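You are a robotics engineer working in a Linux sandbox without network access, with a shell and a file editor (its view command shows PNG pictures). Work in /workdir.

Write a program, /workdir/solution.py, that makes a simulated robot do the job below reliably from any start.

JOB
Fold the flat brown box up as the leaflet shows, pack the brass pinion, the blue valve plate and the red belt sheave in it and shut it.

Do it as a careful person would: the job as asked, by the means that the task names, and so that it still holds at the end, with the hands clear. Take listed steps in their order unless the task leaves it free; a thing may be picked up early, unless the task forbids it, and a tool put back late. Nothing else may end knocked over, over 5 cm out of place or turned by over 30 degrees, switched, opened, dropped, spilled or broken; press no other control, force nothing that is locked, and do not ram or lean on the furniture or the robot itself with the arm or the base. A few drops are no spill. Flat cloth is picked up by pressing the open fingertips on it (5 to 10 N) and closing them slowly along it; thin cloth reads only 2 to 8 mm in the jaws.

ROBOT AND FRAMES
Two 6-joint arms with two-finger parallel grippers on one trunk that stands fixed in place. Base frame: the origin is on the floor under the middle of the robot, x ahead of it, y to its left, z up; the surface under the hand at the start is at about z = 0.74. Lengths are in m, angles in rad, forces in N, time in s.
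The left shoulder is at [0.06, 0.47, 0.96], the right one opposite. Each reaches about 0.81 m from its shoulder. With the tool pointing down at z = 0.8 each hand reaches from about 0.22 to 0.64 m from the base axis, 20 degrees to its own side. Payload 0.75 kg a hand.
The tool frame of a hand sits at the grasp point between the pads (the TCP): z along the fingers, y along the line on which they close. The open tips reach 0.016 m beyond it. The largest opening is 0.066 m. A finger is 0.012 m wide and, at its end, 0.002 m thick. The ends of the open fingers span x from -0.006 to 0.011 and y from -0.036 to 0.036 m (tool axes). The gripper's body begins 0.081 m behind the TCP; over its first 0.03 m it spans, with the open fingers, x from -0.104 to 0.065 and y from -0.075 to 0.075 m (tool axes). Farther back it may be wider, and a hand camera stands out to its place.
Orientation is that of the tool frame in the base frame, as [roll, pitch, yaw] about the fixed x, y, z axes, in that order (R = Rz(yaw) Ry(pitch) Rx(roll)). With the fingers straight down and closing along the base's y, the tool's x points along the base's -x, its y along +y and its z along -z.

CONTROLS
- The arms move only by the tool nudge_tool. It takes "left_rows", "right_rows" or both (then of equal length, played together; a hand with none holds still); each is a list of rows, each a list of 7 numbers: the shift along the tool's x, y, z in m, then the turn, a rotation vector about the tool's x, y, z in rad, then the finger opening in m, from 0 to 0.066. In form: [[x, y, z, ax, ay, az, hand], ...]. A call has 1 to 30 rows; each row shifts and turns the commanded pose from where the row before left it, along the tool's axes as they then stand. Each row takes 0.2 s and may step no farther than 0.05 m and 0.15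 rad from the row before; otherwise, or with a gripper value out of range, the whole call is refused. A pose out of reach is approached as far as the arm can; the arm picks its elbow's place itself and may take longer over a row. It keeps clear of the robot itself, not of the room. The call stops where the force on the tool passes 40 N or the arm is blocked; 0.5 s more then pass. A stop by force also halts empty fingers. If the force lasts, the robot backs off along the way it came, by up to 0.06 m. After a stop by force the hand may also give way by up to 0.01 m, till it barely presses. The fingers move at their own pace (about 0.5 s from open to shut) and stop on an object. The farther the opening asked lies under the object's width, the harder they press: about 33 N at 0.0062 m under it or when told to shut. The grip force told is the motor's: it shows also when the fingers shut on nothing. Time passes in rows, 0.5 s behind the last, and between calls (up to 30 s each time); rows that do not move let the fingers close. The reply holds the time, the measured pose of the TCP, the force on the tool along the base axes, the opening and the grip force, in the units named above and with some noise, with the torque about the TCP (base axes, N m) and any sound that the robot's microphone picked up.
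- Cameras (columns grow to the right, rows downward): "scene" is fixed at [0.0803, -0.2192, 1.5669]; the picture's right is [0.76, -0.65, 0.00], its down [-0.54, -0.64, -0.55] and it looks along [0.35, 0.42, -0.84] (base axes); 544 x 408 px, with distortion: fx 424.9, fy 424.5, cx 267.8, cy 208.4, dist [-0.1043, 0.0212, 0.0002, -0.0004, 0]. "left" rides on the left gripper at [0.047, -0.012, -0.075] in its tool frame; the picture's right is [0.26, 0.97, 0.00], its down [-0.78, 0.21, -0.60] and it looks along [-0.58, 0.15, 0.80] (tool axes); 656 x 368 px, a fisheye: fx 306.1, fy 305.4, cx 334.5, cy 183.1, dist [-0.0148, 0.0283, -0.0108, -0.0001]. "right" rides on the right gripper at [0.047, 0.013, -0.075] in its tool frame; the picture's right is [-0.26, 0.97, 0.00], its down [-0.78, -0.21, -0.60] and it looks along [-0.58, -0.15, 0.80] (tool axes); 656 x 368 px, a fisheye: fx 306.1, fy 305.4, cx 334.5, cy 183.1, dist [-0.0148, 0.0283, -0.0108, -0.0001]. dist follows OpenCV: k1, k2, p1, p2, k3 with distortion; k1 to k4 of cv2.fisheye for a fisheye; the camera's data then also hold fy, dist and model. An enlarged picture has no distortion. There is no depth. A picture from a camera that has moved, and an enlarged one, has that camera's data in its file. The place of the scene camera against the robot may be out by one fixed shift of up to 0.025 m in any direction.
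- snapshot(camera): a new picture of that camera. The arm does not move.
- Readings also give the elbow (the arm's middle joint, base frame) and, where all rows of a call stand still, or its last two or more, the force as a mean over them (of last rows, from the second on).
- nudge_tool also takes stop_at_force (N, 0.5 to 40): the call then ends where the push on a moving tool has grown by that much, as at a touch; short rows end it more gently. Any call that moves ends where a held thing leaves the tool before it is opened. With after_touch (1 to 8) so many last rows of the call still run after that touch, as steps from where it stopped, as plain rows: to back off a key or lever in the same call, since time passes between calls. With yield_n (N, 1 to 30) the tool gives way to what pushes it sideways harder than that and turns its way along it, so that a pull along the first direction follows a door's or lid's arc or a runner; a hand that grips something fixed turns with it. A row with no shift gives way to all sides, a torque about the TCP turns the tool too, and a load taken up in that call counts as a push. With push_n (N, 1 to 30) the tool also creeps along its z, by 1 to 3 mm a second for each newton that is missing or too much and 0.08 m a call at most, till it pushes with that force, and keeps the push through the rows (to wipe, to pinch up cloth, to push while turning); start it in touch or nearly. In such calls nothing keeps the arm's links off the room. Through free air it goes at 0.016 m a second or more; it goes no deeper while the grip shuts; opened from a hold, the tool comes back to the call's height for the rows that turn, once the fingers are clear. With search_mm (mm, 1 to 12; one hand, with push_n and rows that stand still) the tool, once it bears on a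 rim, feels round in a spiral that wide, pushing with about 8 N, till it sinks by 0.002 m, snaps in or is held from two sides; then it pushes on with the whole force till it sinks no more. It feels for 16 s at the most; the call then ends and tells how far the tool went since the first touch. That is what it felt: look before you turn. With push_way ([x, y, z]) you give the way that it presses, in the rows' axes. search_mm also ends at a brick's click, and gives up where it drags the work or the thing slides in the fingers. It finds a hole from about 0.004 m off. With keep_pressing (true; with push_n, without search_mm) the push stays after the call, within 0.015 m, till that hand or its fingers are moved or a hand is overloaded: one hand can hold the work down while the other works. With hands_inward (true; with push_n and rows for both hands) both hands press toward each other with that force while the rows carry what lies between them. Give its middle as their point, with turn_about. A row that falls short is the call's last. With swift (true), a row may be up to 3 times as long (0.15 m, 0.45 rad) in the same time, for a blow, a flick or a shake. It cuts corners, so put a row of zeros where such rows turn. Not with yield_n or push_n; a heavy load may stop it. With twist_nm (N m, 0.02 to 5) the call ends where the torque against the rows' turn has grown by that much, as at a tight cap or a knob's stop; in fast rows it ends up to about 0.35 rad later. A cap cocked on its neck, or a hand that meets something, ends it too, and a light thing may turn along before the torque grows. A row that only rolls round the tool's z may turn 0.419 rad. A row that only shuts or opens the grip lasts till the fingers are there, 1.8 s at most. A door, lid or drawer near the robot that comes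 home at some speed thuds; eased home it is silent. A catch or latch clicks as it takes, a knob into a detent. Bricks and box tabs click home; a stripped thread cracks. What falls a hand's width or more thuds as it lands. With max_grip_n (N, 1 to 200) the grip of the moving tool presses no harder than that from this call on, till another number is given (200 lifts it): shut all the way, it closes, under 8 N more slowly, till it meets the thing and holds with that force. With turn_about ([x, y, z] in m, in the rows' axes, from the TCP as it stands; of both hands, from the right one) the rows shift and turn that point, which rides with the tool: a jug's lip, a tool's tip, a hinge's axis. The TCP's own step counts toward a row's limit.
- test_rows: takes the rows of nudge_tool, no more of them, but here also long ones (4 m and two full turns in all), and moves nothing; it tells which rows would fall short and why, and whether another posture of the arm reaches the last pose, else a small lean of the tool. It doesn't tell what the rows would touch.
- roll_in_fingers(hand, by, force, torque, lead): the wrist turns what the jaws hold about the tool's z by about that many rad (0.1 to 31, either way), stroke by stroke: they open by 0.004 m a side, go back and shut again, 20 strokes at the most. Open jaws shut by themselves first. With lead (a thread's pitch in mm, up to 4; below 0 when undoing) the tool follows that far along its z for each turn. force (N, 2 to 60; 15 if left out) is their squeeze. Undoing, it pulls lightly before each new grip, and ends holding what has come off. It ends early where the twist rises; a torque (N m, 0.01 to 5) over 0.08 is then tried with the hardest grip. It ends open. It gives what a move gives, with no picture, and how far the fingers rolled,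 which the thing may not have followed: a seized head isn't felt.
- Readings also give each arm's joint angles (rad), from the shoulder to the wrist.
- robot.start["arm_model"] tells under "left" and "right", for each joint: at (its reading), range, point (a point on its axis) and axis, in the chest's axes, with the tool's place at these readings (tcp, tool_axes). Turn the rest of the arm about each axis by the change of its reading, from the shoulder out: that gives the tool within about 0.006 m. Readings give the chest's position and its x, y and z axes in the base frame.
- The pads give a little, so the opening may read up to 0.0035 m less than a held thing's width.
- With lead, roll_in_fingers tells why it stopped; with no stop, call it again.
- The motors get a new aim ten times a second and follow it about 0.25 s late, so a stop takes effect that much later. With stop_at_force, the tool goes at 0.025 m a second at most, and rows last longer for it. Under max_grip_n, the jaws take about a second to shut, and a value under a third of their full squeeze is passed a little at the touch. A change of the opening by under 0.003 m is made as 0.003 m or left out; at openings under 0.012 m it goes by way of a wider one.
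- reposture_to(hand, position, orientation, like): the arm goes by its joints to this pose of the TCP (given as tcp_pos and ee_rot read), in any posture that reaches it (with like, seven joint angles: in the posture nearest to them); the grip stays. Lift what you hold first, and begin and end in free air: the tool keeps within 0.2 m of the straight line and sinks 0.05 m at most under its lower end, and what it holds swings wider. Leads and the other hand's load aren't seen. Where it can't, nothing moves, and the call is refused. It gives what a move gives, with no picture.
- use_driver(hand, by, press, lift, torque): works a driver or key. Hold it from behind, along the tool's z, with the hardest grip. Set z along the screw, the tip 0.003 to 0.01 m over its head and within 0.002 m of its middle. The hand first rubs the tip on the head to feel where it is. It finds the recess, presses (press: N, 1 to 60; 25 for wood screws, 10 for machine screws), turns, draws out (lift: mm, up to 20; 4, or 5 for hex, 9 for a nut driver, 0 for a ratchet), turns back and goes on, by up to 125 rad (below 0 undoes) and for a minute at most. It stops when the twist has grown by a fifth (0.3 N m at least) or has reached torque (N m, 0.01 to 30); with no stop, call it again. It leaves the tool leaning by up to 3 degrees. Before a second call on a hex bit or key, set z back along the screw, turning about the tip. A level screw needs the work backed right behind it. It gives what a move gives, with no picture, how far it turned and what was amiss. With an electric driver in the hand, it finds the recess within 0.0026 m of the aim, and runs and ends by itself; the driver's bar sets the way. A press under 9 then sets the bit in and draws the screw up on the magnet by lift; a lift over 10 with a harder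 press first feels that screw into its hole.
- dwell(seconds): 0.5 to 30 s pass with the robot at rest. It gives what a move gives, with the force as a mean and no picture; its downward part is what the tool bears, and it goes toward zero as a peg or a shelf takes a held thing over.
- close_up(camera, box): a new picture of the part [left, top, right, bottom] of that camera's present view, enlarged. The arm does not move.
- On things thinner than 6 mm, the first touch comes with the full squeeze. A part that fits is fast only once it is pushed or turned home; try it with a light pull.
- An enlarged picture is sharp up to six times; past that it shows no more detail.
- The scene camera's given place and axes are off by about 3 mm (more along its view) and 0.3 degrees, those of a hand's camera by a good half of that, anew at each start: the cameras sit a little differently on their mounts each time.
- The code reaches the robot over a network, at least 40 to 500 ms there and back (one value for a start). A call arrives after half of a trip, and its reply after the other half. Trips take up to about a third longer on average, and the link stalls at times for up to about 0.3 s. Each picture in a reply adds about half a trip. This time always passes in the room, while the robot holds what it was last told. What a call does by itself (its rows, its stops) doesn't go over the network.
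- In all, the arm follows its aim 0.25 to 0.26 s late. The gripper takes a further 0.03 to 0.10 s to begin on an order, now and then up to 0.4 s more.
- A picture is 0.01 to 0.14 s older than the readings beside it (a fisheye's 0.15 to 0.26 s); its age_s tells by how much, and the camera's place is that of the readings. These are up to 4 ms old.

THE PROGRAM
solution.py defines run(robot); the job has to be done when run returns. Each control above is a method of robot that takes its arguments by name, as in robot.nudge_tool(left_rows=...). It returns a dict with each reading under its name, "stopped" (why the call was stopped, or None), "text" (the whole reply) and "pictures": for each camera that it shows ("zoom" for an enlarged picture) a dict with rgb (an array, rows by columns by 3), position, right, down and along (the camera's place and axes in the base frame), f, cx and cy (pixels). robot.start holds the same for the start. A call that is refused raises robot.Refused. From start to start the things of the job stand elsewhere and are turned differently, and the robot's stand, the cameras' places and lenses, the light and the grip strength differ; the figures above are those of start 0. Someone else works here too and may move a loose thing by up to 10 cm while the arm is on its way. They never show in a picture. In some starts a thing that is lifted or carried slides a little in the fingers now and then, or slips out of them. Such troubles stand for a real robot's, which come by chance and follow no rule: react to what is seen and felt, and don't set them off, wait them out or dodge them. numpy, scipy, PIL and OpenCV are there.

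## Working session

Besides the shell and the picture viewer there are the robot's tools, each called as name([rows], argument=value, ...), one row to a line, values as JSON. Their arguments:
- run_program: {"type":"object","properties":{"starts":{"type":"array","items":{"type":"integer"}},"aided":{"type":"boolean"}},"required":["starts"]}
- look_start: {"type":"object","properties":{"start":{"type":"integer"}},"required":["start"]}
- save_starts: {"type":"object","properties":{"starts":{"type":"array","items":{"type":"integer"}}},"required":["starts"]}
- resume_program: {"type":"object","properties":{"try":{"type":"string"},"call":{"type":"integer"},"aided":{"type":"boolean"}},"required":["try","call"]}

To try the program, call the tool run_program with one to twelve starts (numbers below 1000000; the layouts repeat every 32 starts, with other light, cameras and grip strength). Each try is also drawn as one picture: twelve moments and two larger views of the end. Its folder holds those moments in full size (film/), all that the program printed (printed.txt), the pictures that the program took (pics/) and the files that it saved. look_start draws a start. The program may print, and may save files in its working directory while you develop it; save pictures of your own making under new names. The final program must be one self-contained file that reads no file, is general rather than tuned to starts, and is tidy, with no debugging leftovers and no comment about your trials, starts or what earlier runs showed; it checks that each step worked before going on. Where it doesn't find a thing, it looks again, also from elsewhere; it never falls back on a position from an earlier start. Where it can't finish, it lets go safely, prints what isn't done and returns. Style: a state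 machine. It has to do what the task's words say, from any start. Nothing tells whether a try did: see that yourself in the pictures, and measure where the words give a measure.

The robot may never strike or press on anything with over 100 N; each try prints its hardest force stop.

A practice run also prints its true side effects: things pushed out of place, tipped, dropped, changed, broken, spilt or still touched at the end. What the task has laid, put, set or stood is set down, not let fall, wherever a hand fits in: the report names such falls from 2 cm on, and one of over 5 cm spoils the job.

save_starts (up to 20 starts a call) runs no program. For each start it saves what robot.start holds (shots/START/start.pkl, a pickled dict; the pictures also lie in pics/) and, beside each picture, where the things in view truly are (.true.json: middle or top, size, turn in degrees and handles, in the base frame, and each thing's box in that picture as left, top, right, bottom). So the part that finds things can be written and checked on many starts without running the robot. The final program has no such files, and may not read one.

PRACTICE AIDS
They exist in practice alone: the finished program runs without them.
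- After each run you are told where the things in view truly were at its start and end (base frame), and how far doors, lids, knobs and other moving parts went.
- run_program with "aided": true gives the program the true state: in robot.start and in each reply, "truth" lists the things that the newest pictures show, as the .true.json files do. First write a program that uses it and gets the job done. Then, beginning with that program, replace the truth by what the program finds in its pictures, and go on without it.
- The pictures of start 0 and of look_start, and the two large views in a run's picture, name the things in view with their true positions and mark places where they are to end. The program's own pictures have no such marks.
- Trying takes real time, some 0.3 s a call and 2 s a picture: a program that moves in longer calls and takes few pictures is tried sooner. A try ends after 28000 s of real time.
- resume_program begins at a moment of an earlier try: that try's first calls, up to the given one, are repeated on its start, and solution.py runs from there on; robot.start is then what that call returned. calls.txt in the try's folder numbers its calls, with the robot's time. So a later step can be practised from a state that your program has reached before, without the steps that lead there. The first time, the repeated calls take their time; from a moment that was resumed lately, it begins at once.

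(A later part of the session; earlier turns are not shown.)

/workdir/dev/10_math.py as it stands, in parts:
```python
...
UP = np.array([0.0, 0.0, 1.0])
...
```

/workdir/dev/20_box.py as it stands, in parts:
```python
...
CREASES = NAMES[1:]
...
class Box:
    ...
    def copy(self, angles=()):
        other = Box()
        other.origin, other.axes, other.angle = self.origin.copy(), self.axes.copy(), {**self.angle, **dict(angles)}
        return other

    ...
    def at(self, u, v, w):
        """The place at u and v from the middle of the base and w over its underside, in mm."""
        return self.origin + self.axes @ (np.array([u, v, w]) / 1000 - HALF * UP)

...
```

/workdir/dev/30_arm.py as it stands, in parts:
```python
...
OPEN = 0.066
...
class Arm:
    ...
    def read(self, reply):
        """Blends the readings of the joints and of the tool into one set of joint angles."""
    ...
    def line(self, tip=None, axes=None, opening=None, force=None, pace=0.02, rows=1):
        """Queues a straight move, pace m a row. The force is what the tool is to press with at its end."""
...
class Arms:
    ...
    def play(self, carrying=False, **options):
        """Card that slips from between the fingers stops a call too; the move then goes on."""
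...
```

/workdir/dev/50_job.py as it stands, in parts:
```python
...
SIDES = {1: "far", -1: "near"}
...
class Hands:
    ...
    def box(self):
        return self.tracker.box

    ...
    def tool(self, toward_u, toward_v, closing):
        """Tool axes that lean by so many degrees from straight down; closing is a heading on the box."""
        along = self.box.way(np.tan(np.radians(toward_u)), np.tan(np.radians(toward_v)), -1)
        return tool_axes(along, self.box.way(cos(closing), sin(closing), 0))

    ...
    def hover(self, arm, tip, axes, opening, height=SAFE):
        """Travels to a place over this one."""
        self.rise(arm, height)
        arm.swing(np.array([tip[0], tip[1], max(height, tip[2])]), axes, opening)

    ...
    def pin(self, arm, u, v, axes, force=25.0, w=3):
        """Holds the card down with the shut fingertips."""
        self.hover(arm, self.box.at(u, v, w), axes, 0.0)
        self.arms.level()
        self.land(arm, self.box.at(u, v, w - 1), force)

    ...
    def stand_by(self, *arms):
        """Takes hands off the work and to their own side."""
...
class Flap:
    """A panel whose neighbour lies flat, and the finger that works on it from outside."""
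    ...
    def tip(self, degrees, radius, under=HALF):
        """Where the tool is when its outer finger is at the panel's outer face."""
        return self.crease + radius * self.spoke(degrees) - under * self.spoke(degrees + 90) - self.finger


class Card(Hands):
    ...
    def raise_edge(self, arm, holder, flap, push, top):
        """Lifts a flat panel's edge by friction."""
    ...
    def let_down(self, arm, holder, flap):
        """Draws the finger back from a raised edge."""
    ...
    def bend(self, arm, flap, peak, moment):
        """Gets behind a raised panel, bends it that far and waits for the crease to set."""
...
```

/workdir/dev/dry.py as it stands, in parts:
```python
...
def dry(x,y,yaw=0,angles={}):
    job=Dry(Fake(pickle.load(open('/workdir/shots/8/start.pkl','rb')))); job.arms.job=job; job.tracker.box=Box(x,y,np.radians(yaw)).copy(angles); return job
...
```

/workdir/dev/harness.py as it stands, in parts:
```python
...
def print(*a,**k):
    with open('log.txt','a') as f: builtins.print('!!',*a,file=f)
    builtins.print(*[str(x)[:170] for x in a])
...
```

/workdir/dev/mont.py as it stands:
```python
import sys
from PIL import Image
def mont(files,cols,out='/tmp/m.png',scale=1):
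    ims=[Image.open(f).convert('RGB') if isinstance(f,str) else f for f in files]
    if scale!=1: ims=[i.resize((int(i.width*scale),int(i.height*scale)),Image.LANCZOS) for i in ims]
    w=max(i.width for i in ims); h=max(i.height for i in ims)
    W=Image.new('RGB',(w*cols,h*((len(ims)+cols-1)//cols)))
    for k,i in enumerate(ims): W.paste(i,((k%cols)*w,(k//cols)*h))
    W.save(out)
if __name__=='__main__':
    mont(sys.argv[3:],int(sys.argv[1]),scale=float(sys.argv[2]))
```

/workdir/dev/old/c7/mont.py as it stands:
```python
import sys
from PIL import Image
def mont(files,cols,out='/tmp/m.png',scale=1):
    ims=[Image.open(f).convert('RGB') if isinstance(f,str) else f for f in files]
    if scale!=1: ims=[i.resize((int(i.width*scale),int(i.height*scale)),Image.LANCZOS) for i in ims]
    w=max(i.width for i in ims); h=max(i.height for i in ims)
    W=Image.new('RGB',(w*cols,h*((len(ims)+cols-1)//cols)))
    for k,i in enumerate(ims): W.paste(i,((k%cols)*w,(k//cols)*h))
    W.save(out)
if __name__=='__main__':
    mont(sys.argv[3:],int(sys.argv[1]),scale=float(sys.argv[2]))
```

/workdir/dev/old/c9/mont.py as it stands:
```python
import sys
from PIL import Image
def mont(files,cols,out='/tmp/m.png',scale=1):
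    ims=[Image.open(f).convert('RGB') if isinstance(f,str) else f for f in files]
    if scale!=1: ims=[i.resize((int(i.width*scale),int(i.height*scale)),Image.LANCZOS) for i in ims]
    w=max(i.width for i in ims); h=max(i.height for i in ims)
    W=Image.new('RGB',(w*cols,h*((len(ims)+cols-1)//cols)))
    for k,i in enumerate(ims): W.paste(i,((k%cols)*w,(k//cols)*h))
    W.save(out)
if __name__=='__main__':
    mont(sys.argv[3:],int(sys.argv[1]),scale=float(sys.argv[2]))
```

```bash
cd /workdir && for s in 6 8 11; do echo "=== $s"; dev/out 082_start$s "## call .* BACK_WALL" 230 | grep -v seen | grep -v "^   down\|^   shut \|^   set" | head -32; done
```

```text
=== 6
## call 168 BACK_WALL real 812
look 173 [311, 193, 58] m0.02 t=331 d[1 2]0 @[0.391, -0.013]-1 WT=82/88 IW=97/91
   top WT=82 IW=96 L=53 @=[0.391, -0.013]-1T4 | l [-1 -20 205] e[-1 0 -6] F[-7 8 0] g65.9 | r [-3 -76 47] e[-3 -3 -3] F[-1 -2 16] g0.0
look 182 [307, 242, 79] m0.00 t=364 d[1 1]-0 @[0.392, -0.013]-1 TILT3 BW=0/38 L=25/20
## call 182 PACK real 922
look 187 [173, 82, 269] m0.08 t=373 d[1 2]1 @[0.392, -0.013]-1 BW=26/37
## call 213 WINGS real 1041
look 218 [278, 510, 132] m0.10 t=436 d[1 1]-0 @[0.406, -0.12]-5 BW=26/25 L=23/24
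!! Trying to fold the lid's wings: the left arm meets a joint limit at [0.533 0.06  0.82 ]
look 225 [309, 563, 456] m0.06 t=454 d[2 3]1 @[0.412, -0.127]-7 nFE=90/86 WT=83/86 BW=5/6 L=6/6
## call 225 WINGS real 1113
!! Trying to fold the lid's wings: the left arm does not reach [0.536 0.059 0.82 ]
look 232 [310, 551, 458] m0.05 t=474 d[2 2]0 @[0.414, -0.128]-7
## call 232 WINGS real 1153
!! Trying to fold the lid's wings: the left arm does not reach [0.539 0.056 0.82 ]
look 236 [303, 567, 455] m0.05 t=477 d[2 2]0 @[0.414, -0.128]-7
## call 236 WINGS real 1160
!! Trying to fold the lid's wings: the left arm does not reach [0.539 0.056 0.82 ]
look 240 [305, 561, 455] m0.05 t=479 d[3 2]0 @[0.414, -0.128]-7
!! Not done: fold the lid's wings, fold the lid's flap, shut the lid
!! fS=92 nS=90 fFE=90 nFE=90 fBE=94 nBE=91 FW=89 WT=83 IW=96 BW=4 L=6 fW=0 nW=0 FL=1 real 1167
=== 8
## call 169 BACK_WALL real 913
look 174 [322, 185, 42] m0.04 t=378 d[2 2]1 @[0.387, -0.01]6
   top WT=92 IW=87 BW=88 L=27 @=[0.388, -0.009]6T4 | l [0 -18 207] e[0 3 -4] F[-5 8 0] g66.0 | r [-1 -78 48] e[-1 -5 -1] F[0 0 19] g0.0
look 183 [244, 220, 62] m0.00 t=413 d[3 0]0 @[0.388, -0.009]6 TILT3 BW=39/46 L=12/10
## call 183 PACK real 1027
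look 188 [183, 87, 292] m0.10 t=423 d[3 2]1 @[0.388, -0.009]6 fFE=90/86 BW=35/46
## call 214 WINGS real 1156
look 219 [183, 359, 102] m0.13 t=494 d[2 0]0 @[0.41, -0.123]6 WT=92/86 BW=35/33 L=11/13
look 226 [246, 157, 88] m0.02 t=514 d[1 1]1 @[0.411, -0.123]6 BW=-0/-1 L=0/1
look 230 [257, 133, 83] m0.01 t=522 d[2 1]-0 @[0.411, -0.123]7 fW=13/13
   short -2.2 BW=0 L=0 fW=161 @=[0.411, -0.123]7 | l [47 223 17] e[0 2 -2] F[5 0 5] g30.5
   peak  | l [46 223 19] e[-1 2 -1] F[2 0 -3] g30.5
look 237 [207, 153, 75] m0.00 t=540 d[2 1]-0 @[0.411, -0.123]7 fW=93/92
look 241 [334, 122, 80] m0.00 t=545 d[2 1]-0 @[0.411, -0.123]7 nBE=93/93
look 245 [348, 114, 79] m0.00 t=554 d[2 2]0 @[0.411, -0.124]6 nW=12/11
!! Trying to fold the lid's wings: a move was cut short:  [5.061, -0.175]
right joints allow a turn about the tool's z of: [1.047, -5.061]
chest position: [-0.0004, -0.0001, 0.96]
chest axes: [[1.0, 0.0, 0.0003], [0.0, 1.0, -0.0001], [-0.0003, 0.0001, 1.0]]
look 250 [141, 304, 71] m0.08 t=565 d[  4 -12]-0 @[0.407, -0.135]8 BW=3/-1 L=4/1
## call 250 WINGS real 1419
!! Trying to fold the lid's wings: a move was cut short: stopped in row 30 (right hand): the force on the tool passed its limit at 42 N (the readings are from after the stop); the commanded pose is now the measured one
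look 255 [225, 461, 463] m0.12 t=581 d[2 0]0 @[0.413, -0.122]7 nFE=90/86 BW=3/3 L=6/5
## call 255 WINGS real 1449
look 262 [265, 103, 78] m0.02 t=603 d[2 1]0 @[0.413, -0.124]7 BW=-0/-1 L=0/1
look 266 [348, 120, 76] m0.00 t=608 d[2 2]0 @[0.413, -0.124]7
!! Trying to fold the lid's wings: a move was cut short: ow a turn about the tool's z of: [1.047, -5.061]
chest position: [-0.0004, 0.0, 0.96]
chest axes: [[1.0, 0.0, 0.0004], [0.0, 1.0, -0.0001], [-0.0004, 0.0001, 1.0]]
stops so far: 1, the hardest at 42 N
look 271 [144, 268, 64] m0.08 t=619 d[  5 -16]-1 @[0.411, -0.137]9 BW=3/-1 L=4/1
## call 271 WINGS real 1559
=== 11
## call 154 BACK_WALL real 799
look 159 [318, 185, 49] m0.01 t=326 d[-1 -1]-0 @[0.39, -0.009]-1
   top WT=90 IW=89 L=26 @=[0.391, -0.009]-2T3 | l [-2 -20 203] e[-2 1 -8] F[-9 9 -1] g65.8 | r [-3 -77 46] e[-3 -4 -4] F[0 -1 14] g0.0
look 168 [405, 262, 97] m0.00 t=359 d[-1 -3]0 @[0.391, -0.009]-2 TILT2 BW=0/44 L=12/9
## call 168 PACK real 912
look 173 [327, 174, 322] m0.05 t=369 d[-1  3]1 @[0.391, -0.009]-2 nS=89/87 BW=38/44
## call 199 WINGS real 1037
look 204 [527, 542, 114] m0.07 t=436 d[-1 -2]1 @[0.407, -0.121]-2 nFE=90/85 WT=90/85 BW=38/38 L=11/12
look 211 [403, 155, 94] m0.00 t=455 d[-2 -3]0 @[0.414, -0.126]-3 BW=-0/-0 L=0/0
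look 215 [400, 131, 88] m0.01 t=463 d[-2 -2]0 @[0.414, -0.126]-2 fW=8/8
!! Trying to fold the lid's wings: the left arm meets a joint limit at [0.539 0.089 0.746]
look 220 [382, 416, 265] m0.03 t=473 d[-1 -2]0 @[0.415, -0.126]-2 BW=3/0 L=4/0
## call 220 WINGS real 1179
look 225 [403, 157, 89] m0.00 t=484 d[-3 -3]0 @[0.415, -0.126]-2 BW=-0/-0 L=0/0
!! Trying to fold the lid's wings: the left arm meets a joint limit at [0.539 0.089 0.746]
look 230 [384, 407, 272] m0.03 t=494 d[-1 -2]0 @[0.415, -0.126]-2 BW=3/0 L=4/-0
## call 230 WINGS real 1222
look 235 [398, 158, 90] m0.00 t=505 d[-3 -3]0 @[0.415, -0.126]-2 nFE=90/83 BW=-0/-0 L=0/0
!! Trying to fold the lid's wings: the left arm meets a joint limit at [0.539 0.089 0.746]
look 240 [380, 410, 272] m0.03 t=514 d[-1 -2]0 @[0.415, -0.126]-2 WT=90/83 BW=3/0 L=4/-0
## call 240 WINGS real 1265
look 245 [405, 154, 85] m0.00 t=525 d[-2 -2]0 @[0.415, -0.126]-2 BW=-0/0 L=0/0
!! Trying to fold the lid's wings: the left arm meets a joint limit at [0.539 0.089 0.746]
look 250 [385, 410, 273] m0.03 t=535 d[ 0 -2]0 @[0.414, -0.126]-2 BW=3/1 L=4/-0
!! Not done: fold the lid's wings, fold the lid's flap, shut the lid
!! fS=92 nS=89 fFE=90 nFE=90 fBE=95 nBE=90 FW=89 WT=90 IW=89 BW=3 L=4 fW=8 nW=0 FL=1 real 1307
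```

```bash
cd /workdir && for s in 0 4 5 6 8 11; do echo "=== $s"; sed -n '/## call .* FAR_SIDE/,/## call .* BACK_WALL/p' runs/082_start$s/log.txt | grep -v "^   peak\|^   short" | cut -c1-150 | grep "ear\|!!\|rolled\|seated\|pushed\|HEARD\|HALT\|WT=" | sed 's/|.*//' | tr '\n' ';' ; echo; done
```

```text
=== 0
   ear nS=82 nFE=-22 nBE=162 @=[0.397, 0.079]3 ;   ear fS=82 fBE=169 nBE=92 ;   ear nFE=164 fBE=95 @=[0.384, 0.021]3 ;   ear fS=77 fFE=163 nFE=93 ;look 142 [370, 89, 123] m0.02 t=267 d[2 0]-0 @[0.38, 0.053]3 WT=16/14;   HALT stopped in row 17 (right hand): the held [('left', [1.0, -1.0, 3.0], 0.0), ('right', [-4.0, -8.0, 0.0], 25.5)];   rolled fS=92 nS=91 fFE=91 nFE=90 FW=88 WT=96 IW=48 @=[0.38, 0.053]3 ;   seated FW=90 WT=70 IW=109 ;   HEARD 147 click, click;   pushed WT=79 IW=100 ;look 151 [305, 94, 72] m0.02 t=295 d[ 3 -2]-0 @[0.38, 0.054]3 fFE=90/89 nFE=90/90 FW=89/90 WT=86/88 IW=93/91;
=== 4
   ear nS=79 nFE=-19 nBE=160 @=[0.394, 0.08]-1 ;   ear fS=81 fBE=167 nBE=90 ;   ear nFE=161 fBE=93 @=[0.383, 0.021]-1 ;   ear fS=76 fFE=158 nFE=91 @=[0.387, 0.023]2 ;look 124 [423, 65, 128] m0.01 t=224 d[ 7 -2]-0 @[0.377, 0.055]2 WT=8/7;look 129 [422, 66, 128] m0.01 t=235 d[ 7 -2]-1 @[0.377, 0.055]2 WT=11/10;   HALT stopped in row 18 (right hand): the held [('left', [-3.0, 2.0, 3.0], 0.0), ('right', [4.0, 7.0, 1.0], 27.7)];   rolled fS=91 nS=89 fFE=90 nFE=89 FW=88 WT=83 IW=72 @=[0.378, 0.056]2 ;   seated FW=90 WT=70 IW=109 ;   HEARD 134 click, click;   pushed WT=79 IW=100 ;look 138 [403, 59, 75] m0.01 t=262 d[ 6 -4]-0 @[0.378, 0.056]2 fFE=90/86 FW=89/90 WT=83/88 IW=96/91;
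=== 5
   ear nS=82 nFE=-27 nBE=164 @=[0.401, 0.076]3 ;   ear fS=81 nS=80 fBE=169 nBE=93 ;   ear nS=84 nFE=164 fBE=95 @=[0.387, 0.019]3 ;   ear fS=75 fFE=164 nFE=93 ;look 159 [315, 84, 123] m0.00 t=313 d[2 2]0 @[0.38, 0.049]3 WT=7/13 IW=7/2;   HALT stopped in row 17 (right hand): the held [('left', [1.0, 1.0, 4.0], 0.0), ('right', [-4.0, -5.0, 0.0], 25.9)];   rolled fS=91 nS=92 fFE=90 nFE=91 FW=88 WT=92 IW=55 @=[0.38, 0.049]3 ;   seated WT=72 IW=101 ;   seated FW=90 WT=80 ;   HEARD 165 click, click;   pushed IW=99 ;look 169 [246, 86, 69] m0.00 t=347 d[3 2]0 @[0.38, 0.049]3 nFE=90/90 FW=89/90 WT=85/88 IW=94/91;
=== 6
   ear nS=83 nFE=-24 nBE=162 @=[0.4, 0.075]0 ;   ear fS=82 fBE=169 nBE=91 ;   ear nFE=164 fBE=94 @=[0.388, 0.019]-1 ;   ear fS=78 nS=81 fFE=164 nFE=93 ;look 158 [326, 101, 120] m0.04 t=293 d[0 2]1 @[0.384, 0.049]-1 WT=16/19 IW=3/1;   HALT stopped in row 16 (right hand): the held [('left', [2.0, 0.0, 2.0], 0.0), ('right', [1.0, 1.0, 3.0], 25.6)];   rolled fS=92 nS=92 fFE=91 nFE=91 FW=88 WT=93 IW=52 @=[0.384, 0.049]-1 ;   HALT stopped in row 3 (right hand): the held  [('left', [2.0, -0.0, 2.0], 0.0), ('right', [4.0, 4.0, 3.0], 23.8)];   seated nS=90 FW=90 WT=73 IW=107 ;   HEARD 164 click, click;   pushed WT=80 IW=99 ;look 168 [294, 96, 72] m0.05 t=321 d[0 1]0 @[0.384, 0.05]0 fFE=90/86 nFE=90/90 FW=90/90 WT=80/88 IW=99/91;
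=== 8
   ear nS=81 nFE=-22 nBE=164 @=[0.402, 0.077]4 ;   ear fS=81 fBE=171 nBE=94 ;   ear nS=83 nFE=162 fBE=96 @=[0.387, 0.018]4 ;   ear fS=77 fFE=155 nFE=92 @=[0.392, 0.019]7 ;look 160 [371, 76, 127] m0.01 t=333 d[1 3]0 @[0.382, 0.05]7 WT=9/9;   rolled fS=91 nS=90 fFE=90 nFE=90 FW=88 WT=98 IW=53 @=[0.382, 0.051]7 ;   seated WT=83 IW=82 ;   HEARD 164 click, click;   seated FW=90 WT=80 IW=100 ;   pushed  ;look 169 [380, 75, 73] m0.01 t=367 d[1 2]0 @[0.382, 0.051]7 nFE=90/91 FW=89/90 WT=92/88 IW=87/91;
=== 11
   ear nS=80 nFE=-21 nBE=160 @=[0.4, 0.078]-1 ;   ear fS=82 fBE=170 nBE=91 ;   ear nFE=165 fBE=95 @=[0.388, 0.023]-1 ;   ear fS=79 fFE=164 nFE=93 ;look 144 [384, 79, 116] m0.00 t=282 d[ 0 -1]0 @[0.383, 0.054]-1 WT=17/18 IW=2/1;   HALT stopped in row 16 (right hand): the held [('left', [2.0, -1.0, 3.0], 0.0), ('right', [-4.0, -6.0, 0.0], 26.1)];   rolled fS=92 nS=92 fFE=91 nFE=91 FW=89 WT=98 IW=44 @=[0.384, 0.054]-1 ;   seated WT=96 IW=62 ;   HEARD 149 click, click;   seated nS=89 WT=81 IW=100 ;   pushed IW=98 ;look 154 [423, 91, 70] m0.00 t=315 d[ 0 -1]0 @[0.384, 0.054]-1 fFE=90/91 nFE=90/90 FW=89/89 WT=90/88 IW=89/91;
```

```bash
cd /workdir && ls runs/082_start8 | head -60 | tr '\n' ' '; sed -n '244,256p' runs/082_start8/calls.txt | cut -c1-400; cat dev/dry.py dev/load.py dev/geo.py
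```

```text
calls.txt d_004.jpg d_008.jpg d_012.jpg d_016.jpg d_049.jpg d_054.jpg d_058.jpg d_063.jpg d_067.jpg d_072.jpg d_076.jpg d_081.jpg d_091.jpg d_096.jpg d_101.jpg d_111.jpg d_116.jpg d_122.jpg d_128.jpg d_134.jpg d_140.jpg d_146.jpg d_150.jpg d_155.jpg d_160.jpg d_169.jpg d_174.jpg d_183.jpg d_188.jpg d_219.jpg d_226.jpg d_230.jpg d_237.jpg d_241.jpg d_245.jpg d_250.jpg d_255.jpg d_262.jpg d_266.jpg d_271.jpg d_276.jpg film film.png log.txt pics printed.txt solution.py state_0_FIND.pkl state_111_BACK_EARS.pkl state_128_FRONT_EARS.pkl state_146_FRONT_WALL.pkl state_169_BACK_WALL.pkl state_16_CLEAR.pkl state_183_PACK.pkl state_214_WINGS.pkl state_250_WINGS.pkl state_255_WINGS.pkl state_271_WINGS.pkl state_44_PLACE.pkl 244 555.0 s snapshot
245 555.6 s snapshot
246 557.9 s nudge_tool
247 564.9 s nudge_tool
248 565.3 s close_up
249 565.8 s snapshot
250 566.4 s snapshot
251 574.5 s nudge_tool
252 581.4 s nudge_tool
253 581.7 s close_up
254 582.3 s snapshot
255 582.8 s snapshot
256 590.9 s nudge_tool
# offline walk-through with clearance figures
exec(open('/workdir/dev/load.py').read())
import pickle
class Dry(Job):
    verbose=True
    def look(self,*a,**k): self.arms.play(); return [99]*3
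def _play(self,**o):
    import inspect
    who=[f.function for f in inspect.stack()[1:4] if f.function not in ('look','<module>')]
    if not any(a.steps for a in self.both): return
    n=max(len(a.steps) for a in self.both); self.level(); box=self.job.box
    gap=(1e9,0); body={a.name:(1e9,'') for a in self.both}; q3={a.name:9 for a in self.both}; q5=dict(q3); dq=dict.fromkeys(q3,0); xm=dict(q3); xx=dict.fromkeys(q3,0); last=None
    for i,st in enumerate(zip(*[a.steps for a in self.both])):
        if last is not None and all(np.allclose(s.q,l.q) for s,l in zip(st,last)): continue
        C=[]
        for k,(a,s) in enumerate(zip(self.both,st)):
            c=cloud(*a.place(s.q),s.opening); C.append(np.vstack(c)[::3]); P=c[2][::2]
            g={SHORT.get(k,k):v for k,v in panel_gap(box,P[P[:,2]<TABLE+0.26]).items()} if (P[:,2]<TABLE+0.26).any() else {}; g['table']=(P[:,2].min()-TABLE)*1000
            m=min(g,key=g.get); body[a.name]=min(body[a.name],(g[m],f'{m}@{i}'))
            q3[a.name]=min(q3[a.name],s.q[2]); q5[a.name]=min(q5[a.name],abs(s.q[4])); low=C[-1][C[-1][:,2]<0.875]
            if len(low): xm[a.name]=min(xm[a.name],low[:,0].min()); xx[a.name]=max(xx[a.name],low[:,0].max())
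            if last is not None: dq[a.name]=max(dq[a.name],np.abs(s.q-last[k].q).max())
        gap=min(gap,(cKDTree(C[0]).query(C[1])[0].min()*1000,i)); last=st
    print(f"{'/'.join(who[:2]):28s} n={n:3d} gap={gap[0]:.0f}@{gap[1]} "+' | '.join(f"{a.name[0]}: body {body[a.name][0]:.0f} {body[a.name][1]} q3 {q3[a.name]:.2f} q5 {q5[a.name]:.2f} dq {dq[a.name]:.2f} x {xm[a.name]:.2f}..{xx[a.name]:.2f} q456 {np.round(a.steps[-1].q[3:],1)}" for a in self.both))
    for a in self.both: a.done=a.steps[-1]; a.q=a.done.q.copy(); a.opening=a.done.opening; a.steps=[]

Arms.play=_play
def dry(x,y,yaw=0,angles={}):
    job=Dry(Fake(pickle.load(open('/workdir/shots/8/start.pkl','rb')))); job.arms.job=job; job.tracker.box=Box(x,y,np.radians(yaw)).copy(angles); return job
Dry.probe=lambda s,t:None
Dry.note=Dry.found=lambda s,*a:None
import glob,sys,json
sys.path.insert(0,'/workdir/dev')
for f in sorted(glob.glob('/workdir/dev/[1-8]*.py'))+['/workdir/dev/dbg.py']: exec(compile(open(f).read(),f,'exec'))
from PIL import Image
from mont import mont
class Fake:
    def __init__(s,start): s.start=start
exec(open('/workdir/dev/geo.py').read())
# offline clearance model of the gripper (tool frame, mm, origin at the TCP)
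from scipy.spatial import cKDTree
def _box(x0,x1,y0,y1,z0,z1,s=5):
    g=[np.linspace(a,b,max(2,int(abs(b-a)/s)+1)) for a,b in ((x0,x1),(y0,y1),(z0,z1))]
    P=np.stack(np.meshgrid(*g,indexing='ij'),-1).reshape(-1,3)
    m=np.zeros(len(P),bool)
    for k in range(3): m|=(P[:,k]==g[k][0])|(P[:,k]==g[k][-1])
    return P[m]
def _finger():
    out=[]
    for z in np.r_[np.arange(16,-20,-2.),np.arange(-20,-80,-4.)]:
        d=16-z; hw=min(30,5.5+d*24.5/68); y0=min(d*0.087,6); y1=min(1.5+d*0.424,32)
        for x in np.linspace(2.5-hw,2.5+hw,max(4,int(hw))): out+=[(x,y0,z),(x,y1,z)]
        for y in np.linspace(y0,y1,max(2,int((y1-y0)/3))): out+=[(2.5-hw,y,z),(2.5+hw,y,z)]
    return np.array(out)
FINGER=_finger()
GBODY=np.vstack([_box(-32,32,-75,75,-103,-78),_box(38,66,-28,28,-105,-68),_box(-115,-65,-22,22,-125,-80),_box(-70,-30,-12,12,-125,-100),_box(-32,32,-32,32,-200,-103)])
def cloud(tip,axes,opening):
    g=opening*500
    F=[FINGER+(0,g,0),(FINGER+(0,g,0))*(1,-1,1)]
    return [tip+(P/1000-TIP)@axes.T for P in (F[0],F[1],GBODY)]
def panel_gap(box,P,names=None):
    out={}
    for name in names or NAMES:
        axes,shift=box.frame(name); q=(P-shift)@axes*1000
        poly=np.array(PANELS[name][3],float); a=poly; b=np.roll(poly,-1,0); e=b-a
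        t=np.clip(((q[:,None,:2]-a)*e).sum(2)/(e*e).sum(1),0,1); d=np.linalg.norm(q[:,None,:2]-a-t[...,None]*e,axis=2).min(1)
        c=((a[:,1]>q[:,1:2])!=(b[:,1]>q[:,1:2]))&(q[:,0:1]<e[:,0]*(q[:,1:2]-a[:,1])/(e[:,1]+1e-12)+a[:,0]); d[c.sum(1)%2==1]=0
        out[name]=np.where(d>0,np.hypot(d,np.maximum(abs(q[:,2])-1.5,0)),abs(q[:,2])-1.5).min()
    return out
def clear(box,tip,axes,opening,lim=12):
    s=[]
    for tag,P in zip(('f+','f-','body'),cloud(tip,axes,opening)):
        g={SHORT.get(k,k):v for k,v in panel_gap(box,P).items()}; g['table']=(P[:,2].min()-TABLE)*1000
        s+=[f'{tag}:{k}={v:.0f}' for k,v in g.items() if v<lim]
    return ' '.join(s)
def apart(a,b):
    return cKDTree(np.vstack(cloud(*a))).query(np.vstack(cloud(*b)))[0].min()*1000
```

```bash
cd /workdir && python3 dev/mont.py 1 0.8 runs/082_start8/d_245.jpg runs/082_start8/d_250.jpg runs/082_start4/d_152.jpg
```

```text
(no output)
```

View /tmp/m.png

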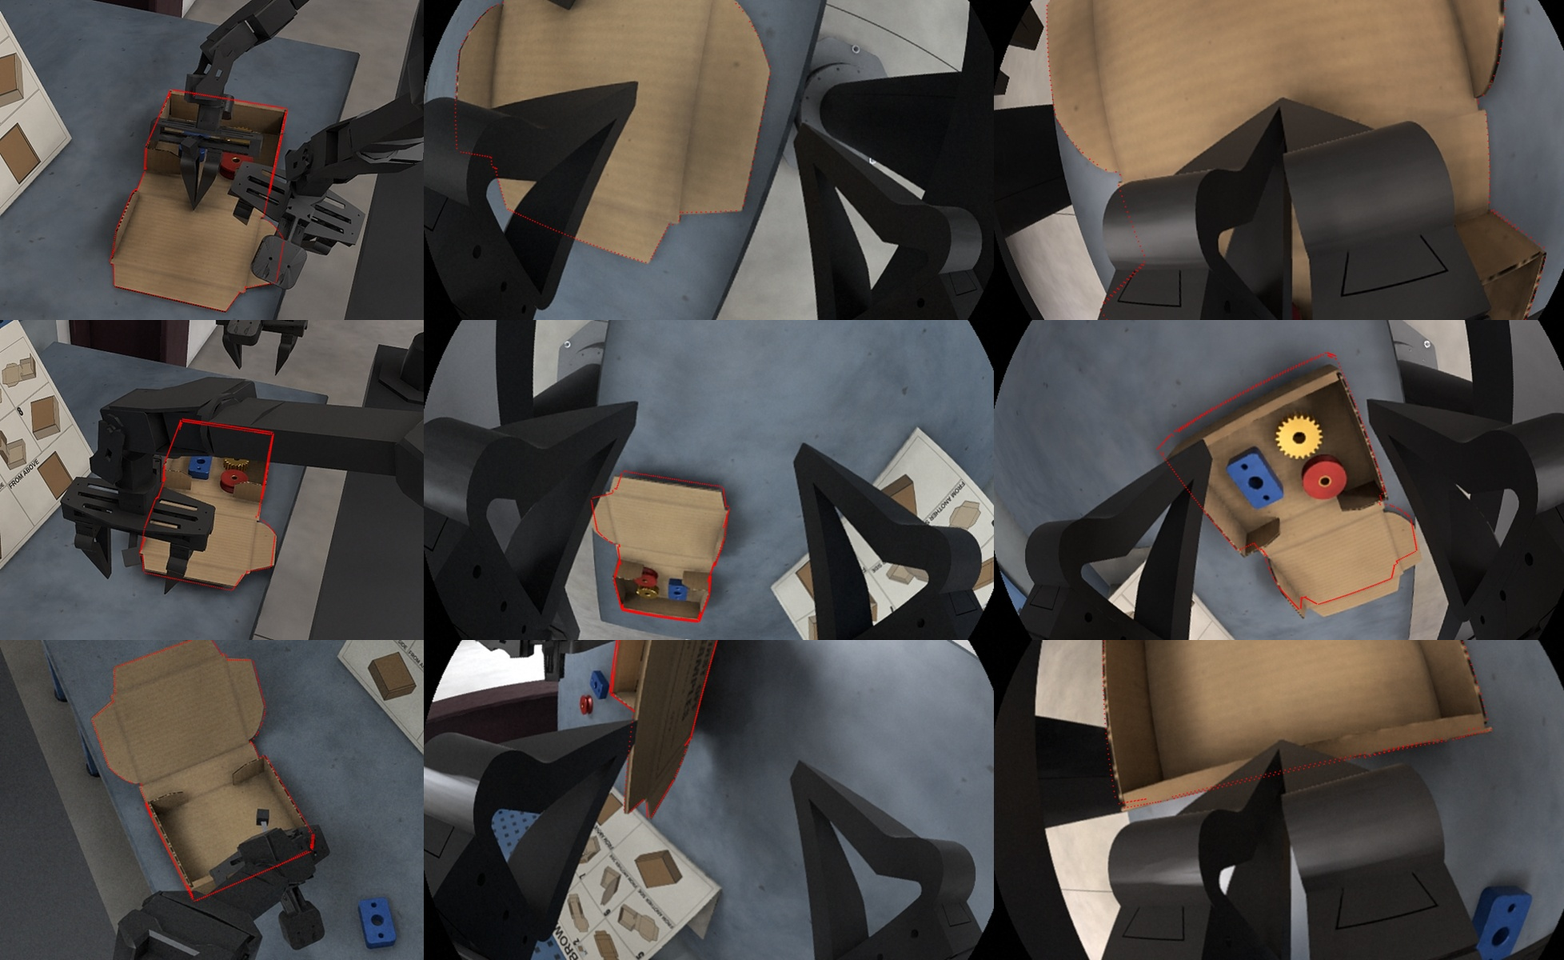

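```bash
cd /workdir && cat > /tmp/w.py <<'E'
exec(open('/workdir/dev/dry.py').read())
TR={c:90 for c in CREASES[:9]}
def wing(x,y,yaw,sign,hold=(0,26,0),at=(0,140),leans={1:-28,-1:-22}):
    j=dry(x,y,yaw,TR); A=j.arms
    def quiet():
        for a in A.both:
            if a.steps: a.done=a.steps[-1]; a.q=a.done.q.copy(); a.steps=[]
    j.stand_by(j.left); j.pin(j.right,*at,j.tool(*hold)); 
    lean=(-11*sign,leans[sign],180+10*sign)
    j.hover(j.left,j.box.at(100*sign,195,0),j.tool(*lean),OPEN); quiet()
    name=SIDES[sign]+' wing'
    f=Flap(j.box,name,195,38.5,j.tool(*lean),OPEN)
    j.left.line(f.tip(0,0.0475)+0.02*UP,f.axes,OPEN); j.raise_edge(j.left,j.right,f,14,35); j.let_down(j.left,j.right,f)
    j.box.angle[name]=10
    A.play()
    j.bend(j.left,Flap(j.box,name,222,38.5,j.tool(*lean),0.03),157,0.13)
    for a in A.both: a.steps=[]
for x,y,yaw in [(0.411,-0.124,6.5),(0.413,-0.125,2),(0.42,-0.09,0),(0.42,-0.09,5),(0.42,-0.09,-4),(0.42,-0.07,0)]:
    print('==',x,y,yaw)
    for s in (1,-1):
        try: wing(x,y,yaw,s)
        except Trouble as t: print(t)
E
python3 /tmp/w.py | sed 's/q456[^|]*//g; s/dq [0-9.]* //g' | cut -c1-190
```

```text
== 0.411 -0.124 6.5
wing                         n= 30 gap=38@24 l: body 41 table@10 q3 1.15 q5 0.93 x 0.41..0.58 | r: body 34 fBE@0 q3 1.27 q5 0.74 x 0.32..0.48 
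bend/wing                    n= 35 gap=53@32 l: body 37 table@5 q3 1.16 q5 0.81 x 0.36..0.60 | r: body 34 fBE@0 q3 1.27 q5 0.74 x 0.32..0.48 
wing                         n= 30 gap=28@24 l: body 56 table@10 q3 1.94 q5 0.22 x 0.19..0.36 | r: body 34 fBE@0 q3 1.27 q5 0.74 x 0.32..0.48 
bend/wing                    n= 35 gap=38@32 l: body 52 table@6 q3 1.97 q5 0.13 x 0.17..0.39 | r: body 34 fBE@0 q3 1.27 q5 0.74 x 0.32..0.48 
== 0.413 -0.125 2
wing                         n= 30 gap=38@24 l: body 41 table@11 q3 0.92 q5 1.06 x 0.43..0.60 | r: body 34 nBE@0 q3 1.25 q5 0.72 x 0.33..0.49 
bend/wing                    n= 35 gap=53@32 l: body 37 table@6 q3 0.93 q5 0.92 x 0.39..0.62 | r: body 34 nBE@0 q3 1.25 q5 0.72 x 0.33..0.49 
wing                         n= 30 gap=28@24 l: body 56 table@5 q3 1.93 q5 0.22 x 0.21..0.38 | r: body 34 nBE@0 q3 1.25 q5 0.72 x 0.33..0.49 
bend/wing                    n= 35 gap=38@32 l: body 52 table@4 q3 1.93 q5 0.13 x 0.19..0.42 | r: body 34 nBE@0 q3 1.25 q5 0.72 x 0.33..0.49 
== 0.42 -0.09 0
wing                         n= 30 gap=38@24 l: body 41 table@10 q3 0.92 q5 1.11 x 0.44..0.62 | r: body 34 fBE@0 q3 1.01 q5 0.80 x 0.34..0.49 
bend/wing                    n= 35 gap=53@32 l: body 37 table@7 q3 0.91 q5 0.97 x 0.41..0.64 | r: body 34 fBE@0 q3 1.01 q5 0.80 x 0.34..0.49 
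wing                         n= 30 gap=28@24 l: body 56 table@11 q3 2.02 q5 0.20 x 0.22..0.39 | r: body 34 fBE@0 q3 1.01 q5 0.80 x 0.34..0.49 
bend/wing                    n= 35 gap=38@32 l: body 52 table@6 q3 1.99 q5 0.12 x 0.20..0.43 | r: body 34 fBE@0 q3 1.01 q5 0.80 x 0.34..0.49 
== 0.42 -0.09 5
wing                         n= 30 gap=38@24 l: body 41 table@10 q3 1.15 q5 0.97 x 0.42..0.60 | r: body 34 fBE@0 q3 1.03 q5 0.82 x 0.33..0.49 
bend/wing                    n= 35 gap=53@32 l: body 37 table@4 q3 1.16 q5 0.85 x 0.38..0.61 | r: body 34 fBE@0 q3 1.03 q5 0.82 x 0.33..0.49 
wing                         n= 30 gap=28@24 l: body 56 table@11 q3 2.04 q5 0.16 x 0.20..0.37 | r: body 34 fBE@0 q3 1.03 q5 0.82 x 0.33..0.49 
bend/wing                    n= 35 gap=38@32 l: body 52 table@6 q3 2.05 q5 0.07 x 0.18..0.41 | r: body 34 fBE@0 q3 1.03 q5 0.82 x 0.33..0.49 
== 0.42 -0.09 -4
wing                         n= 30 gap=38@24 l: body 41 table@10 q3 0.67 q5 1.24 x 0.46..0.63 | r: body 34 nBE@28 q3 1.00 q5 0.79 x 0.35..0.50 
the left arm meets a joint limit at [0.555 0.122 0.755]
wing                         n= 30 gap=28@24 l: body 56 table@11 q3 1.99 q5 0.24 x 0.24..0.41 | r: body 34 nBE@28 q3 1.00 q5 0.79 x 0.35..0.50 
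bend/wing                    n= 35 gap=38@32 l: body 52 table@5 q3 1.94 q5 0.18 x 0.22..0.45 | r: body 34 nBE@0 q3 1.00 q5 0.79 x 0.35..0.50 
== 0.42 -0.07 0
wing                         n= 30 gap=38@24 l: body 41 table@11 q3 1.00 q5 1.09 x 0.44..0.62 | r: body 34 nBE@0 q3 0.87 q5 0.86 x 0.34..0.49 
bend/wing                    n= 35 gap=53@32 l: body 37 table@4 q3 0.98 q5 0.96 x 0.41..0.64 | r: body 34 nBE@0 q3 0.87 q5 0.86 x 0.34..0.49 
wing                         n= 30 gap=28@24 l: body 56 table@10 q3 2.08 q5 0.18 x 0.22..0.39 | r: body 34 nBE@0 q3 0.87 q5 0.86 x 0.34..0.49 
bend/wing                    n= 35 gap=38@32 l: body 52 table@7 q3 2.05 q5 0.12 x 0.20..0.43 | r: body 34 nBE@0 q3 0.87 q5 0.86 x 0.34..0.49 
```

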